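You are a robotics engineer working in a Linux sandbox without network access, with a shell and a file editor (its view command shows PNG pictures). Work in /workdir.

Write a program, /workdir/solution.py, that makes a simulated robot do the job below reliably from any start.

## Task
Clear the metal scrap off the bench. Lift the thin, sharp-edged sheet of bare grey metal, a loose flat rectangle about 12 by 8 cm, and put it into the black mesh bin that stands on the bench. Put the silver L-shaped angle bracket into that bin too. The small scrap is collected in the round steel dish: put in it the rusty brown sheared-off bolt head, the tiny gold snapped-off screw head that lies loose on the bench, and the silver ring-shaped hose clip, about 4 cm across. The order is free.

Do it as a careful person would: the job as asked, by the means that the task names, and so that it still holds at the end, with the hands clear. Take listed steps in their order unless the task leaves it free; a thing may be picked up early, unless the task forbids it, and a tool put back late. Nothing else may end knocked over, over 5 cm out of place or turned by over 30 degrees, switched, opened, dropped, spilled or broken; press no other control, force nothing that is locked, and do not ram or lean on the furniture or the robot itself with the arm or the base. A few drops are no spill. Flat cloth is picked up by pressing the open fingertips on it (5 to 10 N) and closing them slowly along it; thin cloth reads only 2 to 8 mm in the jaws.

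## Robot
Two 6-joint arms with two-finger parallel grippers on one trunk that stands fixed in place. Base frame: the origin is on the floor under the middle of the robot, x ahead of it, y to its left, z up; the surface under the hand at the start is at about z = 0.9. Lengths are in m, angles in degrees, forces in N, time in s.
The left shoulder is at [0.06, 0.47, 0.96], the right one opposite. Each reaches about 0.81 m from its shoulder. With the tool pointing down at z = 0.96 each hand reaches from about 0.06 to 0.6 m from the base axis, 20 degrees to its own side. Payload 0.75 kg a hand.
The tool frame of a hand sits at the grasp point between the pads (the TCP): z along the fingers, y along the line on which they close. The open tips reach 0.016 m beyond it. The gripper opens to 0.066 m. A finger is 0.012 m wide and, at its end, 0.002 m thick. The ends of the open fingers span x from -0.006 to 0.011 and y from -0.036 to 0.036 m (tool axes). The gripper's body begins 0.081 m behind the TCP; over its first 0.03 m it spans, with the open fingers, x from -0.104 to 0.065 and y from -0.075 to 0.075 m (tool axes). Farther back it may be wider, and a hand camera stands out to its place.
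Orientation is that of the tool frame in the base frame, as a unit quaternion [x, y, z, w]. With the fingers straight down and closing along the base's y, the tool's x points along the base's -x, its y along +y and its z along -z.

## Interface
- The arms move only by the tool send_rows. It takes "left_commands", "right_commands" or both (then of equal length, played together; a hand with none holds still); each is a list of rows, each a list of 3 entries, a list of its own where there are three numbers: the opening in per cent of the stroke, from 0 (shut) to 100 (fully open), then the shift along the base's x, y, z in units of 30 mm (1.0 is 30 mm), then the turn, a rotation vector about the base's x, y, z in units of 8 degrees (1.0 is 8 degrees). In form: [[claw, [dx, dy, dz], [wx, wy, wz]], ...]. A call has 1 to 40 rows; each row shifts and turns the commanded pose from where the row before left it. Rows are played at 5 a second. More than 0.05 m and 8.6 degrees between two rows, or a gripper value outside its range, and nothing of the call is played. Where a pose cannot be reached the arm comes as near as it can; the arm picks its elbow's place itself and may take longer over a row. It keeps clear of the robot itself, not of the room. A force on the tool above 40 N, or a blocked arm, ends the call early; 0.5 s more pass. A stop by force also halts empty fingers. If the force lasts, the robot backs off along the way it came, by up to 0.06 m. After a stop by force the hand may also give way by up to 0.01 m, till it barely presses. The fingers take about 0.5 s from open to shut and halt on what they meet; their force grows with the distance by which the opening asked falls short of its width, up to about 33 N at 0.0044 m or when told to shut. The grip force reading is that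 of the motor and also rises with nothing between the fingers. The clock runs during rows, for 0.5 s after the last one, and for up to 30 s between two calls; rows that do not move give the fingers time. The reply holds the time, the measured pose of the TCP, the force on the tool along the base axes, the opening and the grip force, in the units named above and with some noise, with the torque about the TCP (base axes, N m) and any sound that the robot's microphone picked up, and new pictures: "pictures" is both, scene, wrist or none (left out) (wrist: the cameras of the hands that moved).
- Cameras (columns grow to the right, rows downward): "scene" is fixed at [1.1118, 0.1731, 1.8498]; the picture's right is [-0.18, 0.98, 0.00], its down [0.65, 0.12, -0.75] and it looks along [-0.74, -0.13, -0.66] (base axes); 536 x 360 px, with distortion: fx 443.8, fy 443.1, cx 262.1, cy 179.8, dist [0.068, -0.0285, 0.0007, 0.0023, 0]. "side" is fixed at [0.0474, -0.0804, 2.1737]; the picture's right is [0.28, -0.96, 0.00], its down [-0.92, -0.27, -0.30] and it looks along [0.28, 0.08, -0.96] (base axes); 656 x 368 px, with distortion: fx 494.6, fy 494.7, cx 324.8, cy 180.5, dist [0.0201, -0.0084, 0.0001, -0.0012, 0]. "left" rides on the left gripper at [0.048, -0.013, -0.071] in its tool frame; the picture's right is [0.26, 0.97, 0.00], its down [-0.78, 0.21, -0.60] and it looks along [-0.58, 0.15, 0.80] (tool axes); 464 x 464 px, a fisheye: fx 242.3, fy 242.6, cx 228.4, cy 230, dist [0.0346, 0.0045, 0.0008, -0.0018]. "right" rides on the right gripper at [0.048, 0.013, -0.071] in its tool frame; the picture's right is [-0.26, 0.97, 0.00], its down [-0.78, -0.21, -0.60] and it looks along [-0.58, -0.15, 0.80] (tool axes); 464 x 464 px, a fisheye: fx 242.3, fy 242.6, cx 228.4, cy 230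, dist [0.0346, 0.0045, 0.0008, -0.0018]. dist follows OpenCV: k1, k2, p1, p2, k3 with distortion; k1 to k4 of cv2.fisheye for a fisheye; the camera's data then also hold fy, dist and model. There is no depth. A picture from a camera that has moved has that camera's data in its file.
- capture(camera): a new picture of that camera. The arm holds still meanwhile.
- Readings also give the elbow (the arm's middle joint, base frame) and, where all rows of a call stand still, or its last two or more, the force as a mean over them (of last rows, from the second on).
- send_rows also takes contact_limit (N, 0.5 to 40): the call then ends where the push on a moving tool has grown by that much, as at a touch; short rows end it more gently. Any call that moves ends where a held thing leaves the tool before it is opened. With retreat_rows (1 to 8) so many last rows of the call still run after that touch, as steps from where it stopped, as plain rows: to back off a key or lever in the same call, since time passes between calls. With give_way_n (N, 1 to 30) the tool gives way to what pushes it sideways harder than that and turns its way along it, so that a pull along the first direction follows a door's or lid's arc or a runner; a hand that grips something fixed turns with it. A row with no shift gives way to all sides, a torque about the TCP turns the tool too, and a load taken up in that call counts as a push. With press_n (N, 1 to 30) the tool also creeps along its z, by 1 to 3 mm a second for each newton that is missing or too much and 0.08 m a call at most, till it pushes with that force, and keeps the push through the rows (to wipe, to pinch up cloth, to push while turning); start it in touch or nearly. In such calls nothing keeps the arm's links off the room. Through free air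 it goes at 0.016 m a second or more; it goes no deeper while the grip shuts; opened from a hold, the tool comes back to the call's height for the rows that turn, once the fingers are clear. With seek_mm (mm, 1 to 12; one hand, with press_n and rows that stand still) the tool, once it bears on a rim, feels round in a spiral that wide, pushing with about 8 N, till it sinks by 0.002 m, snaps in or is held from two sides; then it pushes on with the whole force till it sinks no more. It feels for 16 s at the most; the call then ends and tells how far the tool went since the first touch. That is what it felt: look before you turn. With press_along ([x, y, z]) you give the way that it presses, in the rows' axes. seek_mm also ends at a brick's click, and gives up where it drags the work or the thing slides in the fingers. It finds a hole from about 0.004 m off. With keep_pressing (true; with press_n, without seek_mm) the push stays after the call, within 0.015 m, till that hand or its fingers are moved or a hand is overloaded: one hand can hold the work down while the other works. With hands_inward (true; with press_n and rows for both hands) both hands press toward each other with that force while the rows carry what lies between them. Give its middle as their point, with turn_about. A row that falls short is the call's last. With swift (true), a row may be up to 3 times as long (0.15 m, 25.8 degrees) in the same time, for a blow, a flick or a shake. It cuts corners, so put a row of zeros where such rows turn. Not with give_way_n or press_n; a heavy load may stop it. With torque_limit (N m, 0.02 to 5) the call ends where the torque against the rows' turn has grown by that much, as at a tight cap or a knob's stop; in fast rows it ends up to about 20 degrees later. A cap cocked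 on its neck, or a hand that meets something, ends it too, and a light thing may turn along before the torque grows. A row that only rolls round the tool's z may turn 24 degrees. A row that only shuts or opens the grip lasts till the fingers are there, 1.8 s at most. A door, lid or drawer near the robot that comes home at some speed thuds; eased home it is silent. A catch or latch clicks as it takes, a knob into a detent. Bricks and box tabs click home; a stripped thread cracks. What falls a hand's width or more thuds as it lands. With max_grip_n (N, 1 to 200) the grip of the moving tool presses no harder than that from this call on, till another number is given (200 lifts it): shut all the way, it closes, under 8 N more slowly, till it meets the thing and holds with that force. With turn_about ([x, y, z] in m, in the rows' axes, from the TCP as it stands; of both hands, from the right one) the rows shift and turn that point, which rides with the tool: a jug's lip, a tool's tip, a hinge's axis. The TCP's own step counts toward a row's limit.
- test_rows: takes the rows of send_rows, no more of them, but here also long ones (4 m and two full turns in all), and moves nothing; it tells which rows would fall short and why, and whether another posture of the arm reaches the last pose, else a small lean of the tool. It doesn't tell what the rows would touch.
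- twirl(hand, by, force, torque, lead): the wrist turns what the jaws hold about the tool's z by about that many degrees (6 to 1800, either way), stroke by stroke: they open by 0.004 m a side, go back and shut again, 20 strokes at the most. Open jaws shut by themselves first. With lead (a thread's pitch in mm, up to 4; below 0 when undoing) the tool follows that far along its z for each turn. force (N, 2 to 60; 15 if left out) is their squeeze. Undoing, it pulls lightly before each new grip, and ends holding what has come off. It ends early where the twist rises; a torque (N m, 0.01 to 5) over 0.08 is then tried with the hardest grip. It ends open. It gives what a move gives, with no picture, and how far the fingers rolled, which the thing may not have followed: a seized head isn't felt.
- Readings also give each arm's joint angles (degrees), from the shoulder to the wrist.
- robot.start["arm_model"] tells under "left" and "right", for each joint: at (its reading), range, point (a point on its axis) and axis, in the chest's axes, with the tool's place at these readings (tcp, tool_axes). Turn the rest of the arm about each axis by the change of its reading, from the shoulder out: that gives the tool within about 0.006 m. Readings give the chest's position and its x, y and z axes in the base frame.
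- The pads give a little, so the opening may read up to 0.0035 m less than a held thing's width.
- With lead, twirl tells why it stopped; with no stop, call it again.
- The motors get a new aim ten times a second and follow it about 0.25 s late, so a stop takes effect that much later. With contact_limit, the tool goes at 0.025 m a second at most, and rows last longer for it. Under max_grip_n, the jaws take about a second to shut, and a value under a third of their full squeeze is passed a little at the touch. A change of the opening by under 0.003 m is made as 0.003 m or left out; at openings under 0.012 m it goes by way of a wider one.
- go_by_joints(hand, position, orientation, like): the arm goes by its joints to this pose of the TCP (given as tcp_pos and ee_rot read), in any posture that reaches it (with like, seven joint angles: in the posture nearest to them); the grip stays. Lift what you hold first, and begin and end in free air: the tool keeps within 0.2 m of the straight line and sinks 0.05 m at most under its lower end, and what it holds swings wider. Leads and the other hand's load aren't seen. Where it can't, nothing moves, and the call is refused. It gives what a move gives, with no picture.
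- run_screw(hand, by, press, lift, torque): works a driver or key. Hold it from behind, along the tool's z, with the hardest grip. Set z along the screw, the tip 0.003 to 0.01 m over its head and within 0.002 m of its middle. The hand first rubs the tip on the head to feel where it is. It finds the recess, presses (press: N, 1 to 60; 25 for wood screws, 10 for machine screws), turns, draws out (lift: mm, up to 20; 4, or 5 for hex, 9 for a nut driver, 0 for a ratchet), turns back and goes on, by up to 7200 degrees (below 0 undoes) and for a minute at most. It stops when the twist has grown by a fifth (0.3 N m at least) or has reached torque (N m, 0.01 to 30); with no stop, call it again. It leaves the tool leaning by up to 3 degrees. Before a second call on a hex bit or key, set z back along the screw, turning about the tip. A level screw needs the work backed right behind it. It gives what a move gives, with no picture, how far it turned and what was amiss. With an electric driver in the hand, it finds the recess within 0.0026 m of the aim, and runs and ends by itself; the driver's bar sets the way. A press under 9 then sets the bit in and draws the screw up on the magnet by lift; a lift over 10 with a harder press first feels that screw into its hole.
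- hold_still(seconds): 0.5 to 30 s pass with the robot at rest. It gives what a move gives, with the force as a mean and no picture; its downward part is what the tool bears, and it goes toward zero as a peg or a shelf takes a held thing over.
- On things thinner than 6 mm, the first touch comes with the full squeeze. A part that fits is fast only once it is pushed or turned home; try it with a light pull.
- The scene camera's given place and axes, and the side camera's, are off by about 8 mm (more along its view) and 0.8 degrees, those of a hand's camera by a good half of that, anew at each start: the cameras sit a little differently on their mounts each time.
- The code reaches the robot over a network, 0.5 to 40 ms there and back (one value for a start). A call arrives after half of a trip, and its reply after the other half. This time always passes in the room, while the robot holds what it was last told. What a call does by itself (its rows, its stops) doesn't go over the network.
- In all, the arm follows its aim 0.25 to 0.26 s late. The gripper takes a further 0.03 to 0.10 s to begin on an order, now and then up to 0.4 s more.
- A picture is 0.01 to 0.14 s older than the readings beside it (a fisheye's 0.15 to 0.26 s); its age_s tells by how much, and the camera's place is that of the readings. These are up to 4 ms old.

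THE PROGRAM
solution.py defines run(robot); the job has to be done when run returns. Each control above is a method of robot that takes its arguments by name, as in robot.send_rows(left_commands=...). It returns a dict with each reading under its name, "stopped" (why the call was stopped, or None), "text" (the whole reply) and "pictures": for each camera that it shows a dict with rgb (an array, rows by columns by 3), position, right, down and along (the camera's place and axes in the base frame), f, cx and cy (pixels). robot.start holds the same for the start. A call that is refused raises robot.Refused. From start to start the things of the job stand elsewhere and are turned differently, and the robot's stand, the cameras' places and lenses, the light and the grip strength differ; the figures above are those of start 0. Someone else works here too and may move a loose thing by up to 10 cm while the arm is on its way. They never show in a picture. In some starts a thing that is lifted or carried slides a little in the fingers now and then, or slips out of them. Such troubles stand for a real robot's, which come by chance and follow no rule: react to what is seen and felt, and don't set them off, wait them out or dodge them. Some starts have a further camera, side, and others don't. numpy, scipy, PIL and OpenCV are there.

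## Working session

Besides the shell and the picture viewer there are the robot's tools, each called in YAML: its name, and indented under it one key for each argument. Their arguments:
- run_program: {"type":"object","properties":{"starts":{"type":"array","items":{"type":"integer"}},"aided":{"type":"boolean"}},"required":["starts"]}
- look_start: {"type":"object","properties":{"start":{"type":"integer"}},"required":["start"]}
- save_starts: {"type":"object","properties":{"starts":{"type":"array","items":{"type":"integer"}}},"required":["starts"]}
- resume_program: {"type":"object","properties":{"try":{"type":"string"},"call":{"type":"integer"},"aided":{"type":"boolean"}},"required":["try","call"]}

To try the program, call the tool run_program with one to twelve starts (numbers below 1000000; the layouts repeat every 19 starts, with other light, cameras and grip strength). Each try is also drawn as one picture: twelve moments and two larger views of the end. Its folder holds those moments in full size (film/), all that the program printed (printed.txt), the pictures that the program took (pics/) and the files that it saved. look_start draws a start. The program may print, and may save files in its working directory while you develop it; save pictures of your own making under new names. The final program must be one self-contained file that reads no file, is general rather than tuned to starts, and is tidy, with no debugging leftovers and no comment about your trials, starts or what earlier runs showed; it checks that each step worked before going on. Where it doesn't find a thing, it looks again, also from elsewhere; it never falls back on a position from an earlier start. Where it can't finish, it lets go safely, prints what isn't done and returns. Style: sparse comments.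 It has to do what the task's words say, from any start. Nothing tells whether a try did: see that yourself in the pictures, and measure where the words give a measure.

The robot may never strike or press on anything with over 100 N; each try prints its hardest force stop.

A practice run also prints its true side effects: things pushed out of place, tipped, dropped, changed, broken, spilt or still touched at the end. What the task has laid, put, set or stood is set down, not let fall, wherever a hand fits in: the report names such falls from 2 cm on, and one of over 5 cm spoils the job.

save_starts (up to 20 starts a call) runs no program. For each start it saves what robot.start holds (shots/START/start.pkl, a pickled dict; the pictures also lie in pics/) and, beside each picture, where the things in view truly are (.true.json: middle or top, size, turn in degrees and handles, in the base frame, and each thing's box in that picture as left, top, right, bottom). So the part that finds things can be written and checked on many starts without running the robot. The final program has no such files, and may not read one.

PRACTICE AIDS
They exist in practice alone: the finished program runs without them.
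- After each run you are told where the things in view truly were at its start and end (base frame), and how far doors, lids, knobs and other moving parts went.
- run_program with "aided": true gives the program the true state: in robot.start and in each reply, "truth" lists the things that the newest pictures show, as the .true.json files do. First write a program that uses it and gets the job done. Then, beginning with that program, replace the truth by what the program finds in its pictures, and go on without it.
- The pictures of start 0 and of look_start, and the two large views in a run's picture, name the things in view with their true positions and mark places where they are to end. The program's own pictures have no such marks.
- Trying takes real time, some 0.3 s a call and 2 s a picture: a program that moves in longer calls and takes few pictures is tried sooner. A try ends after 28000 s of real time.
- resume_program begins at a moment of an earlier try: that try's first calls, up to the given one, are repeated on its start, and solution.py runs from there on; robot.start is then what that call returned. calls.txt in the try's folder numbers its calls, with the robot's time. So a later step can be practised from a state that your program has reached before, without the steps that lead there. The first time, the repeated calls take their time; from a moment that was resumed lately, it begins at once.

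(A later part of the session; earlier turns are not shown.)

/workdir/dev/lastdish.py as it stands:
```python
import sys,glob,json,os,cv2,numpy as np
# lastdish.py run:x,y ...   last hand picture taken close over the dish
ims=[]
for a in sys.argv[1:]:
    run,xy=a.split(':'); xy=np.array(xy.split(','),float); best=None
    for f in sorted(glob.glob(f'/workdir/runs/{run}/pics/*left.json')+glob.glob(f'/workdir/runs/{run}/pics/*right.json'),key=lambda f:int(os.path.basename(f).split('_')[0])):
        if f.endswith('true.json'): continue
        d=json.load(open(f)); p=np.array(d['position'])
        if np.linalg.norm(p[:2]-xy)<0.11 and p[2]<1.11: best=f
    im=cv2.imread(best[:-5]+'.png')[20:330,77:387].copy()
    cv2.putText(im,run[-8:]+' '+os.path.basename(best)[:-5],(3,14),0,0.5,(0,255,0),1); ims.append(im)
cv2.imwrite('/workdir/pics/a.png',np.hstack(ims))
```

View /workdir/pics/a.png

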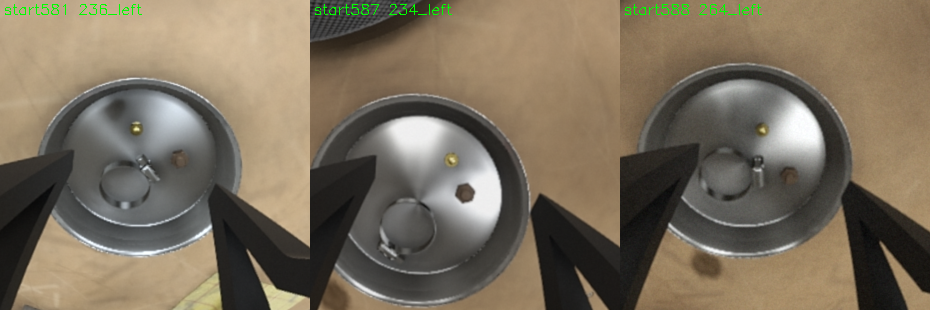

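View /workdir/runs/038_start588/film.png

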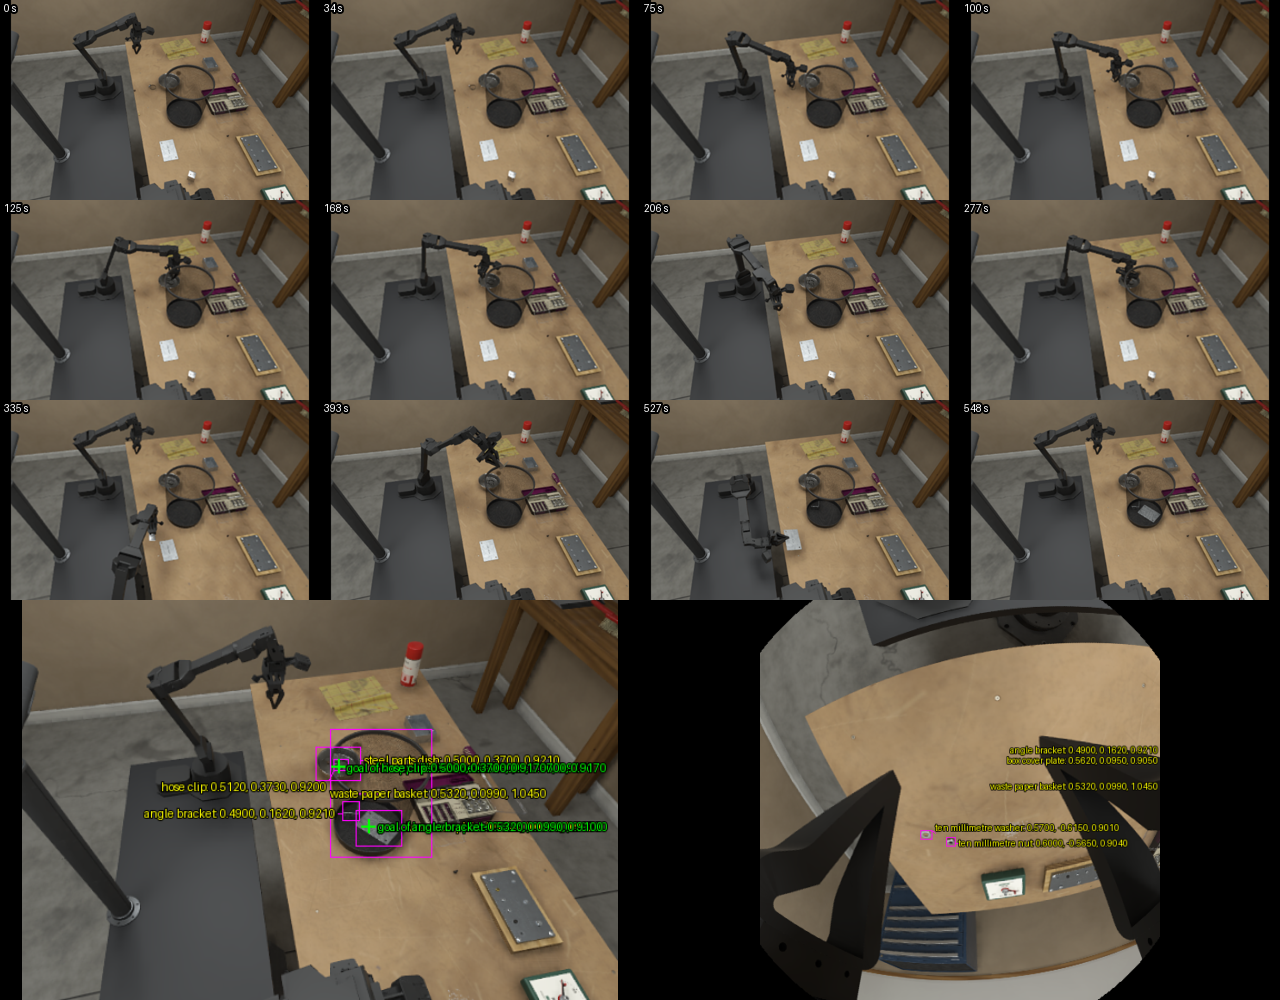

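run_program:
  starts: [589,590,591,592,593,594,595,596,597,598,599,600]

```text
start 589: the program ran to its end; ended at 484 s after 371 calls; force stops 0; side effects: none; picture: runs/039_start589/film.png
truly, at the start (base frame, m): box cover plate middle [0.38, -0.42, 0.901], turned -90.0 degrees; waste paper basket middle [0.517, -0.136, 1.045], turned 179.0 degrees; angle bracket middle [0.465, -0.41, 0.925], turned -13.0 degrees; sheared bolt head middle [0.343, 0.09, 0.905], turned -147.0 degrees; steel parts dish middle [0.484, 0.115, 0.921], turned 11.0 degrees; snapped screw head middle [0.26, -0.064, 0.904], turned 51.0 degrees; hose clip middle [0.283, 0.036, 0.906], turned 137.0 degrees
truly, at the end (base frame, m): box cover plate middle [0.543, -0.155, 0.907], turned 32.0 degrees; waste paper basket middle [0.517, -0.136, 1.045], turned 179.0 degrees; angle bracket middle [0.569, -0.089, 0.929], turned -78.0 degrees; sheared bolt head middle [0.454, 0.104, 0.919], turned -161.0 degrees; steel parts dish middle [0.485, 0.113, 0.921], turned 15.0 degrees; snapped screw head middle [0.473, 0.068, 0.918], turned 138.0 degrees; hose clip middle [0.494, 0.123, 0.92], turned -10.0 degrees
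truly, parts that move: purple case lid turns from 0 (shut) to 191 (open) degrees: 190.6 at the start, 190.6 to 190.6 on the way, 190.6 at the end; clear bit cover turns from 0 (shut) to 200 (open) degrees: 200 at the start, 200 to 200 on the way, 200 at the end
Setback: the clip is no longer under the hand.
All the scrap is cleared.

start 590: the program ran to its end; ended at 438 s after 344 calls; force stops 0; side effects: none; picture: runs/039_start590/film.png
truly, at the start (base frame, m): box cover plate middle [0.38, -0.32, 0.901], turned -90.0 degrees; waste paper basket middle [0.553, -0.115, 1.045], turned 180.0 degrees; angle bracket middle [0.466, -0.317, 0.925], turned -75.0 degrees; sheared bolt head middle [0.296, 0.21, 0.905], turned 175.0 degrees; steel parts dish middle [0.458, 0.262, 0.921], turned -76.0 degrees; snapped screw head middle [0.317, 0.11, 0.904], turned 31.0 degrees; hose clip middle [0.27, 0.011, 0.906], turned 1.0 degrees
truly, at the end (base frame, m): box cover plate middle [0.576, -0.11, 0.944], turned -146.0 degrees; waste paper basket middle [0.555, -0.114, 1.045], turned 180.0 degrees; angle bracket middle [0.585, -0.143, 0.906], turned -148.0 degrees; sheared bolt head middle [0.434, 0.28, 0.919], turned 150.0 degrees; steel parts dish middle [0.458, 0.261, 0.921], turned -75.0 degrees; snapped screw head middle [0.432, 0.236, 0.918], turned 84.0 degrees; hose clip middle [0.482, 0.258, 0.92], turned 84.0 degrees
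truly, parts that move: purple case lid turns from 0 (shut) to 191 (open) degrees: 190.6 at the start, 190.6 to 190.6 on the way, 190.6 at the end; clear bit cover turns from 0 (shut) to 200 (open) degrees: 200 at the start, 200 to 200 on the way, 200 at the end; gauge spindle turns from 0 (shut) to 122 (open) degrees: 0 at the start, 0 to 0 on the way, 0 at the end; red peak hand turns from 0 (shut) to 124 (open) degrees: 0 at the start, 0 to 0 on the way, 0 at the end
Setback: the bracket is not where it was seen.
All the scrap is cleared.

start 591: the program ran to its end; ended at 457 s after 371 calls; force stops 0; side effects: none; picture: runs/039_start591/film.png
truly, at the start (base frame, m): box cover plate middle [0.38, -0.32, 0.901], turned -90.0 degrees; waste paper basket middle [0.53, -0.1, 1.045], turned -90.0 degrees; angle bracket middle [0.498, -0.466, 0.925], turned 122.0 degrees; sheared bolt head middle [0.334, 0.2, 0.905], turned -80.0 degrees; steel parts dish middle [0.487, 0.232, 0.921], turned 95.0 degrees; snapped screw head middle [0.322, -0.012, 0.904], turned -75.0 degrees; hose clip middle [0.309, 0.101, 0.906], turned 27.0 degrees
truly, at the end (base frame, m): box cover plate middle [0.528, -0.068, 0.925], turned -117.0 degrees; waste paper basket middle [0.531, -0.098, 1.045], turned -90.0 degrees; angle bracket middle [0.497, -0.026, 0.906], turned -156.0 degrees; sheared bolt head middle [0.461, 0.251, 0.919], turned 14.0 degrees; steel parts dish middle [0.485, 0.233, 0.921], turned 95.0 degrees; snapped screw head middle [0.455, 0.206, 0.918], turned -26.0 degrees; hose clip middle [0.514, 0.234, 0.92], turned 85.0 degrees
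truly, parts that move: purple case lid turns from 0 (shut) to 191 (open) degrees: 190.6 at the start, 190.6 to 190.6 on the way, 190.6 at the end; gauge spindle turns from 0 (shut) to 122 (open) degrees: 0 at the start, 0 to 0 on the way, 0 at the end; red peak hand turns from 0 (shut) to 124 (open) degrees: 0 at the start, 0 to 0 on the way, 0 at the end; clear bit cover turns from 0 (shut) to 200 (open) degrees: 200 at the start, 200 to 200 on the way, 200 at the end
Setback: the jaws missed the bolt.
All the scrap is cleared.

start 592: the program ran to its end; ended at 520 s after 383 calls; force stops 0; side effects: none; picture: runs/039_start592/film.png
truly, at the start (base frame, m): box cover plate middle [0.38, -0.12, 0.901], turned -90.0 degrees; waste paper basket middle [0.508, 0.127, 1.045], turned -174.0 degrees; angle bracket middle [0.461, -0.289, 0.925], turned 157.0 degrees; sheared bolt head middle [0.363, 0.452, 0.905], turned -68.0 degrees; steel parts dish middle [0.502, 0.377, 0.921], turned -70.0 degrees; snapped screw head middle [0.29, 0.095, 0.904], turned -149.0 degrees; hose clip middle [0.272, 0.211, 0.906], turned -147.0 degrees; ten millimetre washer middle [0.57, -0.615, 0.901], turned -65.0 degrees; ten millimetre nut middle [0.6, -0.565, 0.904], turned -90.0 degrees
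truly, at the end (base frame, m): box cover plate middle [0.515, 0.144, 0.907], turned -1.0 degrees; waste paper basket middle [0.511, 0.125, 1.045], turned -174.0 degrees; angle bracket middle [0.445, 0.152, 0.929], turned 43.0 degrees; sheared bolt head middle [0.474, 0.399, 0.919], turned -89.0 degrees; steel parts dish middle [0.501, 0.377, 0.921], turned -72.0 degrees; hose clip middle [0.51, 0.38, 0.92], turned -105.0 degrees; ten millimetre washer middle [0.57, -0.615, 0.901], turned -65.0 degrees; ten millimetre nut middle [0.6, -0.565, 0.904], turned -90.0 degrees
truly, parts that move: clear bit cover turns from 0 (shut) to 200 (open) degrees: 200 at the start, 200 to 200 on the way, 200 at the end; purple case lid turns from 0 (shut) to 191 (open) degrees: 190.6 at the start, 190.6 to 190.6 on the way, 190.6 at the end; gauge spindle turns from 0 (shut) to 122 (open) degrees: 0 at the start, 0 to 0 on the way, 0 at the end; red peak hand turns from 0 (shut) to 124 (open) degrees: 0 at the start, 0 to 0 on the way, 0 at the end
All the scrap is cleared.

start 593: the program ran to its end; ended at 469 s after 370 calls; force stops 0; side effects: none; picture: runs/039_start593/film.png
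truly, at the start (base frame, m): box cover plate middle [0.43, -0.37, 0.901], turned -90.0 degrees; waste paper basket middle [0.556, -0.174, 1.045], turned 3.0 degrees; angle bracket middle [0.513, -0.444, 0.925], turned 41.0 degrees; sheared bolt head middle [0.449, 0.072, 0.905], turned -77.0 degrees; steel parts dish middle [0.549, 0.228, 0.921], turned 11.0 degrees; snapped screw head middle [0.333, 0.007, 0.904], turned -24.0 degrees; hose clip middle [0.367, 0.071, 0.906], turned 179.0 degrees
truly, at the end (base frame, m): box cover plate middle [0.536, -0.14, 0.907], turned -147.0 degrees; waste paper basket middle [0.559, -0.171, 1.045], turned 2.0 degrees; angle bracket middle [0.6, -0.119, 0.929], turned 136.0 degrees; sheared bolt head middle [0.52, 0.247, 0.919], turned -89.0 degrees; steel parts dish middle [0.549, 0.227, 0.921], turned 12.0 degrees; snapped screw head middle [0.519, 0.204, 0.918], turned 74.0 degrees; hose clip middle [0.577, 0.226, 0.92], turned 65.0 degrees
truly, parts that move: purple case lid turns from 0 (shut) to 191 (open) degrees: 190.6 at the start, 190.6 to 190.6 on the way, 190.6 at the end; clear bit cover turns from 0 (shut) to 200 (open) degrees: 200 at the start, 200 to 200 on the way, 200 at the end; gauge spindle turns from 0 (shut) to 122 (open) degrees: 0 at the start, 0 to 0 on the way, 0 at the end; red peak hand turns from 0 (shut) to 124 (open) degrees: 0 at the start, 0 to 0 on the way, 0 at the end
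Setback: the clip is no longer under the hand.
All the scrap is cleared.

start 594: the program ran to its end; ended at 449 s after 341 calls; force stops 0; side effects: none; picture: runs/039_start594/film.png
truly, at the start (base frame, m): box cover plate middle [0.43, -0.37, 0.901], turned -90.0 degrees; waste paper basket middle [0.568, -0.16, 1.045], turned -89.0 degrees; angle bracket middle [0.533, -0.491, 0.925], turned 1.0 degrees; sheared bolt head middle [0.404, 0.293, 0.905], turned -124.0 degrees; steel parts dish middle [0.521, 0.209, 0.921], turned -174.0 degrees; snapped screw head middle [0.353, -0.026, 0.904], turned 13.0 degrees; hose clip middle [0.342, 0.093, 0.906], turned 15.0 degrees
truly, at the end (base frame, m): box cover plate middle [0.575, -0.206, 0.905], turned 14.0 degrees; waste paper basket middle [0.564, -0.164, 1.045], turned -90.0 degrees; angle bracket middle [0.562, -0.127, 0.921], turned 173.0 degrees; sheared bolt head middle [0.498, 0.23, 0.919], turned -104.0 degrees; steel parts dish middle [0.522, 0.209, 0.921], turned -174.0 degrees; snapped screw head middle [0.504, 0.197, 0.918], turned -15.0 degrees; hose clip middle [0.547, 0.209, 0.92], turned 74.0 degrees
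truly, parts that move: purple case lid turns from 0 (shut) to 191 (open) degrees: 190.6 at the start, 190.6 to 190.6 on the way, 190.6 at the end; clear bit cover turns from 0 (shut) to 200 (open) degrees: 200 at the start, 200 to 200 on the way, 200 at the end; gauge spindle turns from 0 (shut) to 122 (open) degrees: 0 at the start, 0 to 0 on the way, 0 at the end; red peak hand turns from 0 (shut) to 124 (open) degrees: 0 at the start, 0 to 0 on the way, 0 at the end
All the scrap is cleared.

start 595: the program ran to its end; ended at 452 s after 358 calls; force stops 0; side effects: none; picture: runs/039_start595/film.png
truly, at the start (base frame, m): box cover plate middle [0.38, -0.32, 0.901], turned -90.0 degrees; waste paper basket middle [0.53, -0.1, 1.045], turned -90.0 degrees; angle bracket middle [0.451, -0.339, 0.925], turned -162.0 degrees; sheared bolt head middle [0.382, 0.31, 0.905], turned 115.0 degrees; steel parts dish middle [0.499, 0.243, 0.921], turned -166.0 degrees; snapped screw head middle [0.261, -0.039, 0.904], turned 114.0 degrees; hose clip middle [0.37, 0.224, 0.906], turned -1.0 degrees
truly, at the end (base frame, m): box cover plate middle [0.559, -0.11, 0.925], turned 19.0 degrees; waste paper basket middle [0.542, -0.091, 1.045], turned -91.0 degrees; angle bracket middle [0.534, -0.1, 0.922], turned -71.0 degrees; sheared bolt head middle [0.47, 0.265, 0.919], turned 95.0 degrees; steel parts dish middle [0.499, 0.244, 0.921], turned -166.0 degrees; snapped screw head middle [0.467, 0.215, 0.918], turned 136.0 degrees; hose clip middle [0.528, 0.253, 0.92], turned 121.0 degrees
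truly, parts that move: gauge spindle turns from 0 (shut) to 122 (open) degrees: 0 at the start, 0 to 0 on the way, 0 at the end; red peak hand turns from 0 (shut) to 124 (open) degrees: 0 at the start, 0 to 0 on the way, 0 at the end; purple case lid turns from 0 (shut) to 191 (open) degrees: 190.6 at the start, 190.6 to 190.6 on the way, 190.6 at the end; clear bit cover turns from 0 (shut) to 200 (open) degrees: 200 at the start, 200 to 200 on the way, 200 at the end
All the scrap is cleared.

start 596: the program ran to its end; ended at 489 s after 386 calls; force stops 0; side effects: none; picture: runs/039_start596/film.png
truly, at the start (base frame, m): box cover plate middle [0.38, -0.12, 0.901], turned -90.0 degrees; waste paper basket middle [0.539, 0.08, 1.045], turned 86.0 degrees; angle bracket middle [0.478, -0.267, 0.925], turned 53.0 degrees; sheared bolt head middle [0.328, 0.363, 0.905], turned -74.0 degrees; steel parts dish middle [0.486, 0.419, 0.921], turned 78.0 degrees; snapped screw head middle [0.257, 0.205, 0.904], turned 16.0 degrees; hose clip middle [0.341, 0.175, 0.906], turned -48.0 degrees; ten millimetre washer middle [0.57, -0.615, 0.901], turned -65.0 degrees; ten millimetre nut middle [0.6, -0.565, 0.904], turned -90.0 degrees
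truly, at the end (base frame, m): box cover plate middle [0.573, 0.089, 0.908], turned 115.0 degrees; waste paper basket middle [0.539, 0.08, 1.045], turned 86.0 degrees; angle bracket middle [0.608, 0.088, 0.929], turned -167.0 degrees; sheared bolt head middle [0.457, 0.432, 0.919], turned -43.0 degrees; steel parts dish middle [0.484, 0.417, 0.921], turned 81.0 degrees; snapped screw head middle [0.459, 0.392, 0.918], turned 39.0 degrees; hose clip middle [0.499, 0.414, 0.92], turned -108.0 degrees; ten millimetre washer middle [0.57, -0.615, 0.901], turned -65.0 degrees; ten millimetre nut middle [0.6, -0.565, 0.904], turned -90.0 degrees
truly, parts that move: clear bit cover turns from 0 (shut) to 200 (open) degrees: 200 at the start, 200 to 200 on the way, 200 at the end; gauge spindle turns from 0 (shut) to 122 (open) degrees: 0 at the start, 0 to 0 on the way, 0 at the end; red peak hand turns from 0 (shut) to 124 (open) degrees: 0 at the start, 0 to 0 on the way, 0 at the end; purple case lid turns from 0 (shut) to 191 (open) degrees: 190.6 at the start, 190.6 to 190.6 on the way, 190.6 at the end
Setback: the clip is no longer under the hand.
Setback: the clip is not where it was seen.
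All the scrap is cleared.

start 597: the program ran to its end; ended at 494 s after 380 calls; force stops 0; side effects: none; picture: runs/039_start597/film.png
truly, at the start (base frame, m): box cover plate middle [0.38, -0.32, 0.901], turned -90.0 degrees; waste paper basket middle [0.521, -0.111, 1.045], turned -98.0 degrees; angle bracket middle [0.397, -0.435, 0.925], turned -80.0 degrees; sheared bolt head middle [0.326, 0.24, 0.905], turned -19.0 degrees; steel parts dish middle [0.451, 0.299, 0.921], turned -33.0 degrees; snapped screw head middle [0.323, -0.097, 0.904], turned 148.0 degrees; hose clip middle [0.296, -0.002, 0.906], turned -12.0 degrees
truly, at the end (base frame, m): box cover plate middle [0.508, -0.076, 0.905], turned -47.0 degrees; waste paper basket middle [0.523, -0.102, 1.045], turned -97.0 degrees; angle bracket middle [0.545, -0.175, 0.921], turned -42.0 degrees; sheared bolt head middle [0.427, 0.322, 0.919], turned -33.0 degrees; steel parts dish middle [0.45, 0.3, 0.921], turned -35.0 degrees; snapped screw head middle [0.425, 0.282, 0.918], turned 19.0 degrees; hose clip middle [0.471, 0.299, 0.92], turned 70.0 degrees
truly, parts that move: gauge spindle turns from 0 (shut) to 122 (open) degrees: 0 at the start, 0 to 0 on the way, 0 at the end; purple case lid turns from 0 (shut) to 191 (open) degrees: 190.6 at the start, 190.6 to 190.6 on the way, 190.6 at the end; red peak hand turns from 0 (shut) to 124 (open) degrees: 0 at the start, 0 to 0 on the way, 0 at the end; clear bit cover turns from 0 (shut) to 200 (open) degrees: 200 at the start, 200 to 200 on the way, 200 at the end
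All the scrap is cleared.

start 598: the program ran to its end; ended at 569 s after 446 calls; force stops 0; side effects: none; picture: runs/039_start598/film.png
truly, at the start (base frame, m): box cover plate middle [0.38, -0.42, 0.901], turned -90.0 degrees; waste paper basket middle [0.532, -0.16, 1.045], turned 82.0 degrees; angle bracket middle [0.406, -0.555, 0.925], turned 7.0 degrees; sheared bolt head middle [0.289, 0.234, 0.905], turned 71.0 degrees; steel parts dish middle [0.475, 0.134, 0.921], turned 87.0 degrees; snapped screw head middle [0.29, -0.191, 0.904], turned -30.0 degrees; hose clip middle [0.342, 0.077, 0.906], turned 50.0 degrees
truly, at the end (base frame, m): box cover plate middle [0.55, -0.19, 0.905], turned 128.0 degrees; waste paper basket middle [0.531, -0.162, 1.045], turned 82.0 degrees; angle bracket middle [0.554, -0.084, 0.921], turned 124.0 degrees; sheared bolt head middle [0.451, 0.154, 0.919], turned 56.0 degrees; steel parts dish middle [0.475, 0.133, 0.921], turned 88.0 degrees; snapped screw head middle [0.449, 0.111, 0.918], turned -58.0 degrees; hose clip middle [0.501, 0.128, 0.92], turned 88.0 degrees
truly, parts that move: purple case lid turns from 0 (shut) to 191 (open) degrees: 190.6 at the start, 190.6 to 190.6 on the way, 190.6 at the end; clear bit cover turns from 0 (shut) to 200 (open) degrees: 200 at the start, 200 to 200 on the way, 200 at the end; shaft clip slides from 0 (shut) to 2 (open) mm: -0 at the start, -0 to -0 on the way, -0 at the end
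Setback: the right arm did not get there (stopped in row 5 (right hand): the held thing left the tool; the commanded pose is now the measured one).
All the scrap is cleared.

start 599: the program ran to its end; ended at 415 s after 326 calls; force stops 0; side effects: none; picture: runs/039_start599/film.png
truly, at the start (base frame, m): box cover plate middle [0.38, -0.12, 0.901], turned -90.0 degrees; waste paper basket middle [0.511, 0.094, 1.045], turned 93.0 degrees; angle bracket middle [0.496, -0.237, 0.925], turned -6.0 degrees; sheared bolt head middle [0.32, 0.368, 0.905], turned -12.0 degrees; steel parts dish middle [0.492, 0.338, 0.921], turned -163.0 degrees; snapped screw head middle [0.354, 0.178, 0.904], turned 77.0 degrees; hose clip middle [0.279, 0.28, 0.906], turned 117.0 degrees; ten millimetre washer middle [0.57, -0.615, 0.901], turned -65.0 degrees; ten millimetre nut middle [0.6, -0.565, 0.904], turned -90.0 degrees
truly, at the end (base frame, m): box cover plate middle [0.496, 0.061, 0.905], turned -113.0 degrees; waste paper basket middle [0.509, 0.093, 1.045], turned 93.0 degrees; angle bracket middle [0.57, 0.132, 0.929], turned 36.0 degrees; sheared bolt head middle [0.465, 0.332, 0.919], turned -22.0 degrees; steel parts dish middle [0.492, 0.336, 0.921], turned -164.0 degrees; snapped screw head middle [0.489, 0.302, 0.918], turned -19.0 degrees; hose clip middle [0.51, 0.355, 0.92], turned 150.0 degrees; ten millimetre washer middle [0.57, -0.615, 0.901], turned -65.0 degrees; ten millimetre nut middle [0.6, -0.565, 0.904], turned -90.0 degrees
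truly, parts that move: purple case lid turns from 0 (shut) to 191 (open) degrees: 190.6 at the start, 190.6 to 190.6 on the way, 190.6 at the end; clear bit cover turns from 0 (shut) to 200 (open) degrees: 200 at the start, 200 to 200 on the way, 200 at the end; gauge spindle turns from 0 (shut) to 122 (open) degrees: 0 at the start, 0 to 0 on the way, 0 at the end; red peak hand turns from 0 (shut) to 124 (open) degrees: 0 at the start, 0 to 0 on the way, 0 at the end
All the scrap is cleared.

start 600: the program ran to its end; ended at 463 s after 359 calls; force stops 0; side effects: none; picture: runs/039_start600/film.png
truly, at the start (base frame, m): box cover plate middle [0.38, -0.12, 0.901], turned -90.0 degrees; waste paper basket middle [0.511, 0.131, 1.045], turned -80.0 degrees; angle bracket middle [0.473, -0.271, 0.925], turned 48.0 degrees; sheared bolt head middle [0.304, 0.375, 0.905], turned -46.0 degrees; steel parts dish middle [0.498, 0.458, 0.921], turned 103.0 degrees; snapped screw head middle [0.34, 0.358, 0.904], turned -8.0 degrees; hose clip middle [0.271, 0.23, 0.906], turned 110.0 degrees; ten millimetre washer middle [0.57, -0.615, 0.901], turned -65.0 degrees; ten millimetre nut middle [0.6, -0.565, 0.904], turned -90.0 degrees
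truly, at the end (base frame, m): box cover plate middle [0.536, 0.112, 0.905], turned -95.0 degrees; waste paper basket middle [0.512, 0.129, 1.045], turned -80.0 degrees; angle bracket middle [0.451, 0.179, 0.921], turned 163.0 degrees; steel parts dish middle [0.497, 0.457, 0.921], turned 105.0 degrees; hose clip middle [0.521, 0.457, 0.92], turned 111.0 degrees; ten millimetre washer middle [0.57, -0.615, 0.901], turned -65.0 degrees; ten millimetre nut middle [0.6, -0.565, 0.904], turned -90.0 degrees
truly, parts that move: purple case lid turns from 0 (shut) to 191 (open) degrees: 190.6 at the start, 190.6 to 190.6 on the way, 190.6 at the end; gauge spindle turns from 0 (shut) to 122 (open) degrees: 0 at the start, 0 to 0 on the way, 0 at the end; red peak hand turns from 0 (shut) to 124 (open) degrees: 0 at the start, 0 to 0 on the way, 0 at the end; clear bit cover turns from 0 (shut) to 200 (open) degrees: 200 at the start, 200 to 200 on the way, 200 at the end
All the scrap is cleared.
```

```bash
cd /workdir && python dev/lastdish.py 039_start592:0.501,0.377 039_start600:0.497,0.457 039_start598:0.475,0.133; md5sum solution.py runs/039_start600/solution.py runs/038_start577/solution.py; cat runs/03[89]_start*/printed.txt | sort | uniq -c
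```

```text
54f5a62e05f2961567c6cd4119fb14d3  solution.py
54f5a62e05f2961567c6cd4119fb14d3  runs/039_start600/solution.py
54f5a62e05f2961567c6cd4119fb14d3  runs/038_start577/solution.py
     24 All the scrap is cleared.
      1 Setback: the bracket is not where it was seen.
      4 Setback: the clip is no longer under the hand.
      1 Setback: the clip is not where it was seen.
      1 Setback: the jaws missed the bolt.
      1 Setback: the right arm did not get there (stopped in row 5 (right hand): the held thing left the tool; the commanded pose is now the measured one).
      1 Setback: the screw is no longer under the hand.
```

View /workdir/pics/a.png

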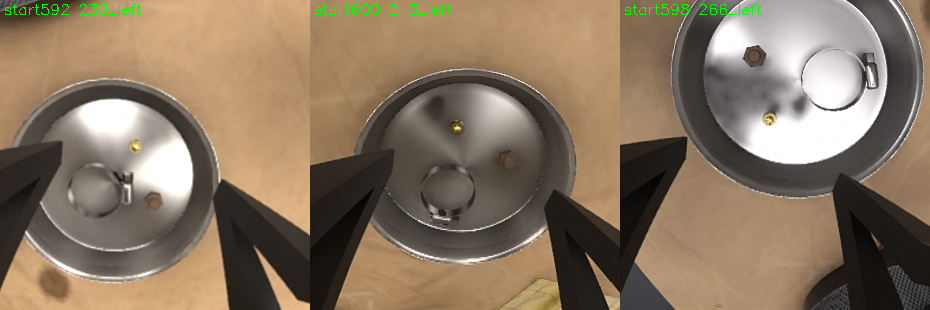

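View /workdir/runs/039_start590/film.png

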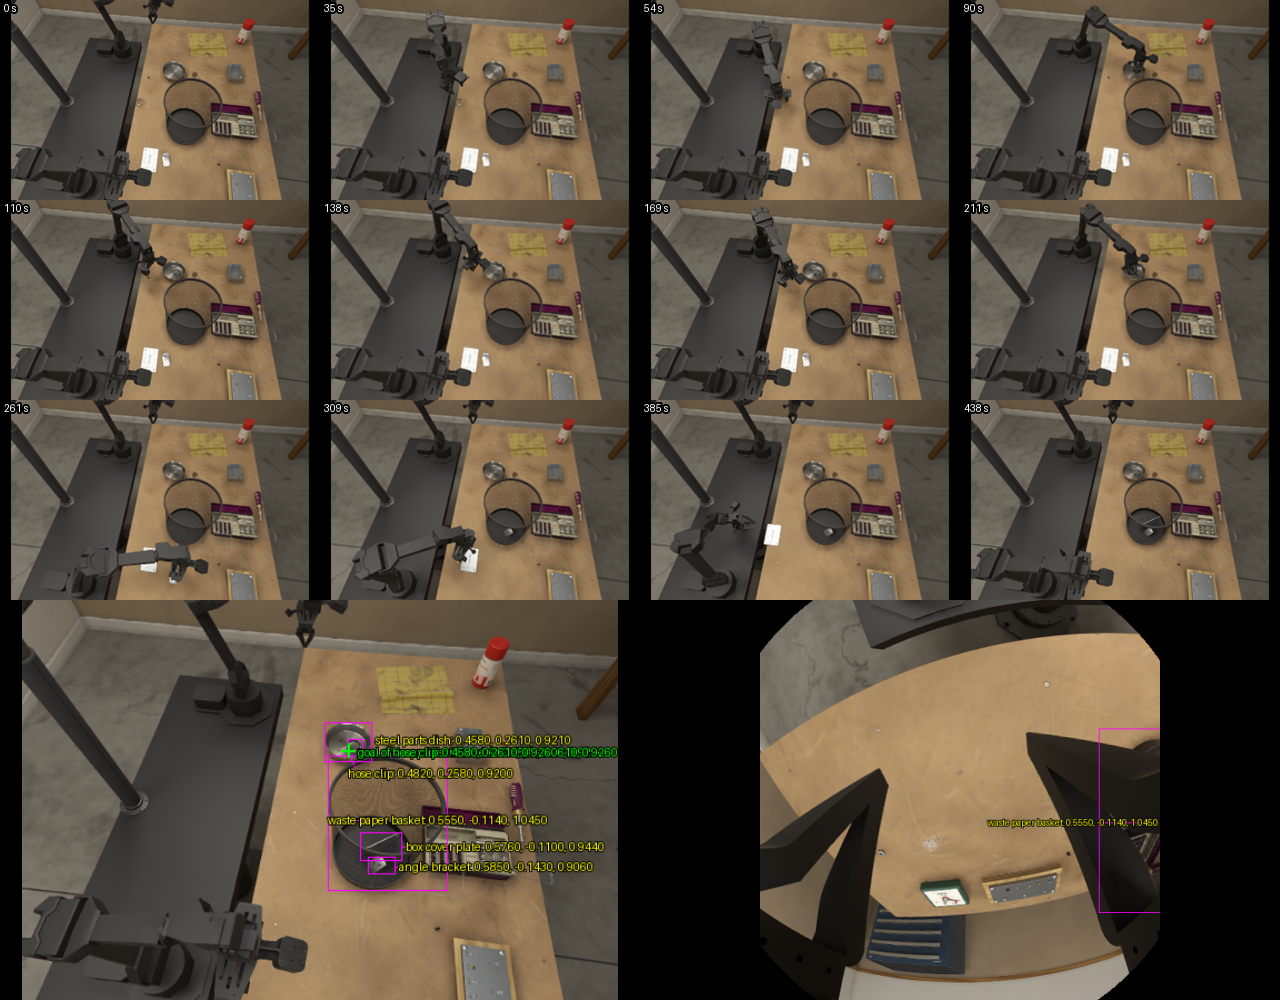

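View /workdir/runs/039_start598/film.png

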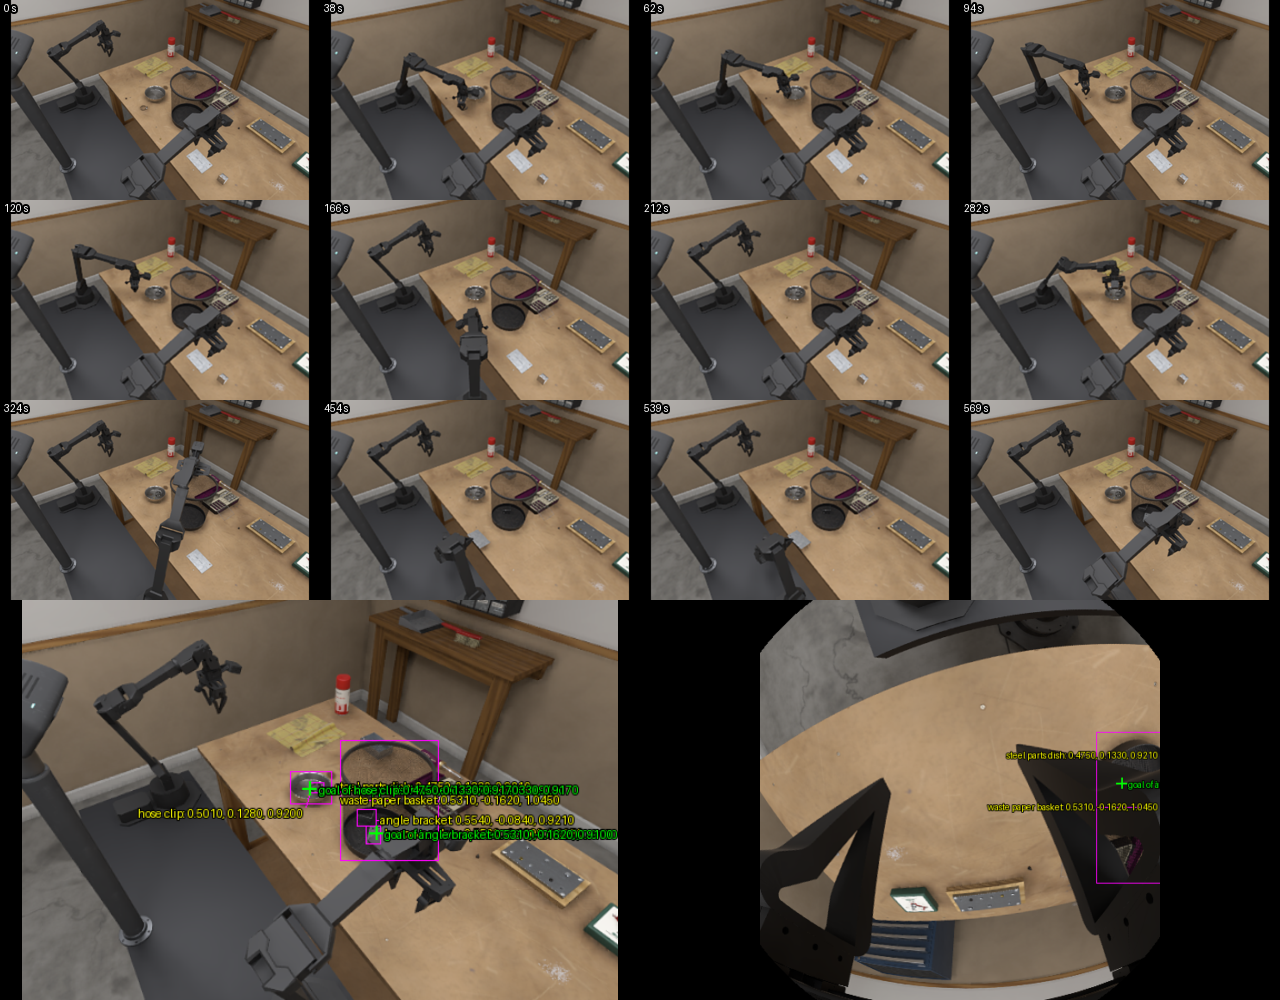

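```bash
cd /workdir && grep -n -i "left the tool\|stopped" runs/039_start598/calls.txt | head; awk '$2>445 && $2<500' runs/039_start598/calls.txt | cut -c1-140 | head -40; ls runs/039_start598/pics | grep png | tail -22 | tr '\n' ' '; md5sum solution.py dev/final_c.txt
```

```text
354 445.2 s send_rows
355 446.1 s send_rows
356 447.1 s send_rows
357 448.0 s send_rows
358 448.9 s send_rows
359 449.8 s send_rows
360 454.5 s send_rows
361 455.6 s send_rows
362 456.7 s send_rows
363 457.6 s send_rows
364 460.0 s send_rows
365 461.7 s send_rows
366 465.7 s send_rows
367 466.7 s hold_still
368 466.7 s capture
369 469.4 s send_rows
370 470.4 s hold_still
371 470.4 s capture
372 471.7 s hold_still
373 471.7 s capture
374 476.5 s send_rows
375 477.6 s hold_still
376 477.6 s capture
377 478.8 s hold_still
378 478.8 s capture
379 480.7 s send_rows
380 482.4 s send_rows
381 483.3 s send_rows
382 484.2 s send_rows
383 485.1 s send_rows
384 486.1 s send_rows
385 486.9 s send_rows
386 487.9 s send_rows
387 488.8 s send_rows
388 489.7 s send_rows
389 490.6 s send_rows
390 491.5 s send_rows
391 492.4 s send_rows
392 493.4 s hold_still
393 493.4 s capture
300_right.png 302_right.png 306_right.png 308_right.png 322_right.png 339_right.png 341_right.png 344_right.png 346_right.png 361_right.png 372_right.png 374_right.png 406_right.png 409_right.png 411_right.png 414_right.png 417_right.png 432_right.png 444_right.png 446_right.png 475_scene.png 480_scene.png 54f5a62e05f2961567c6cd4119fb14d3  solution.py
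54f5a62e05f2961567c6cd4119fb14d3  dev/final_c.txt
```

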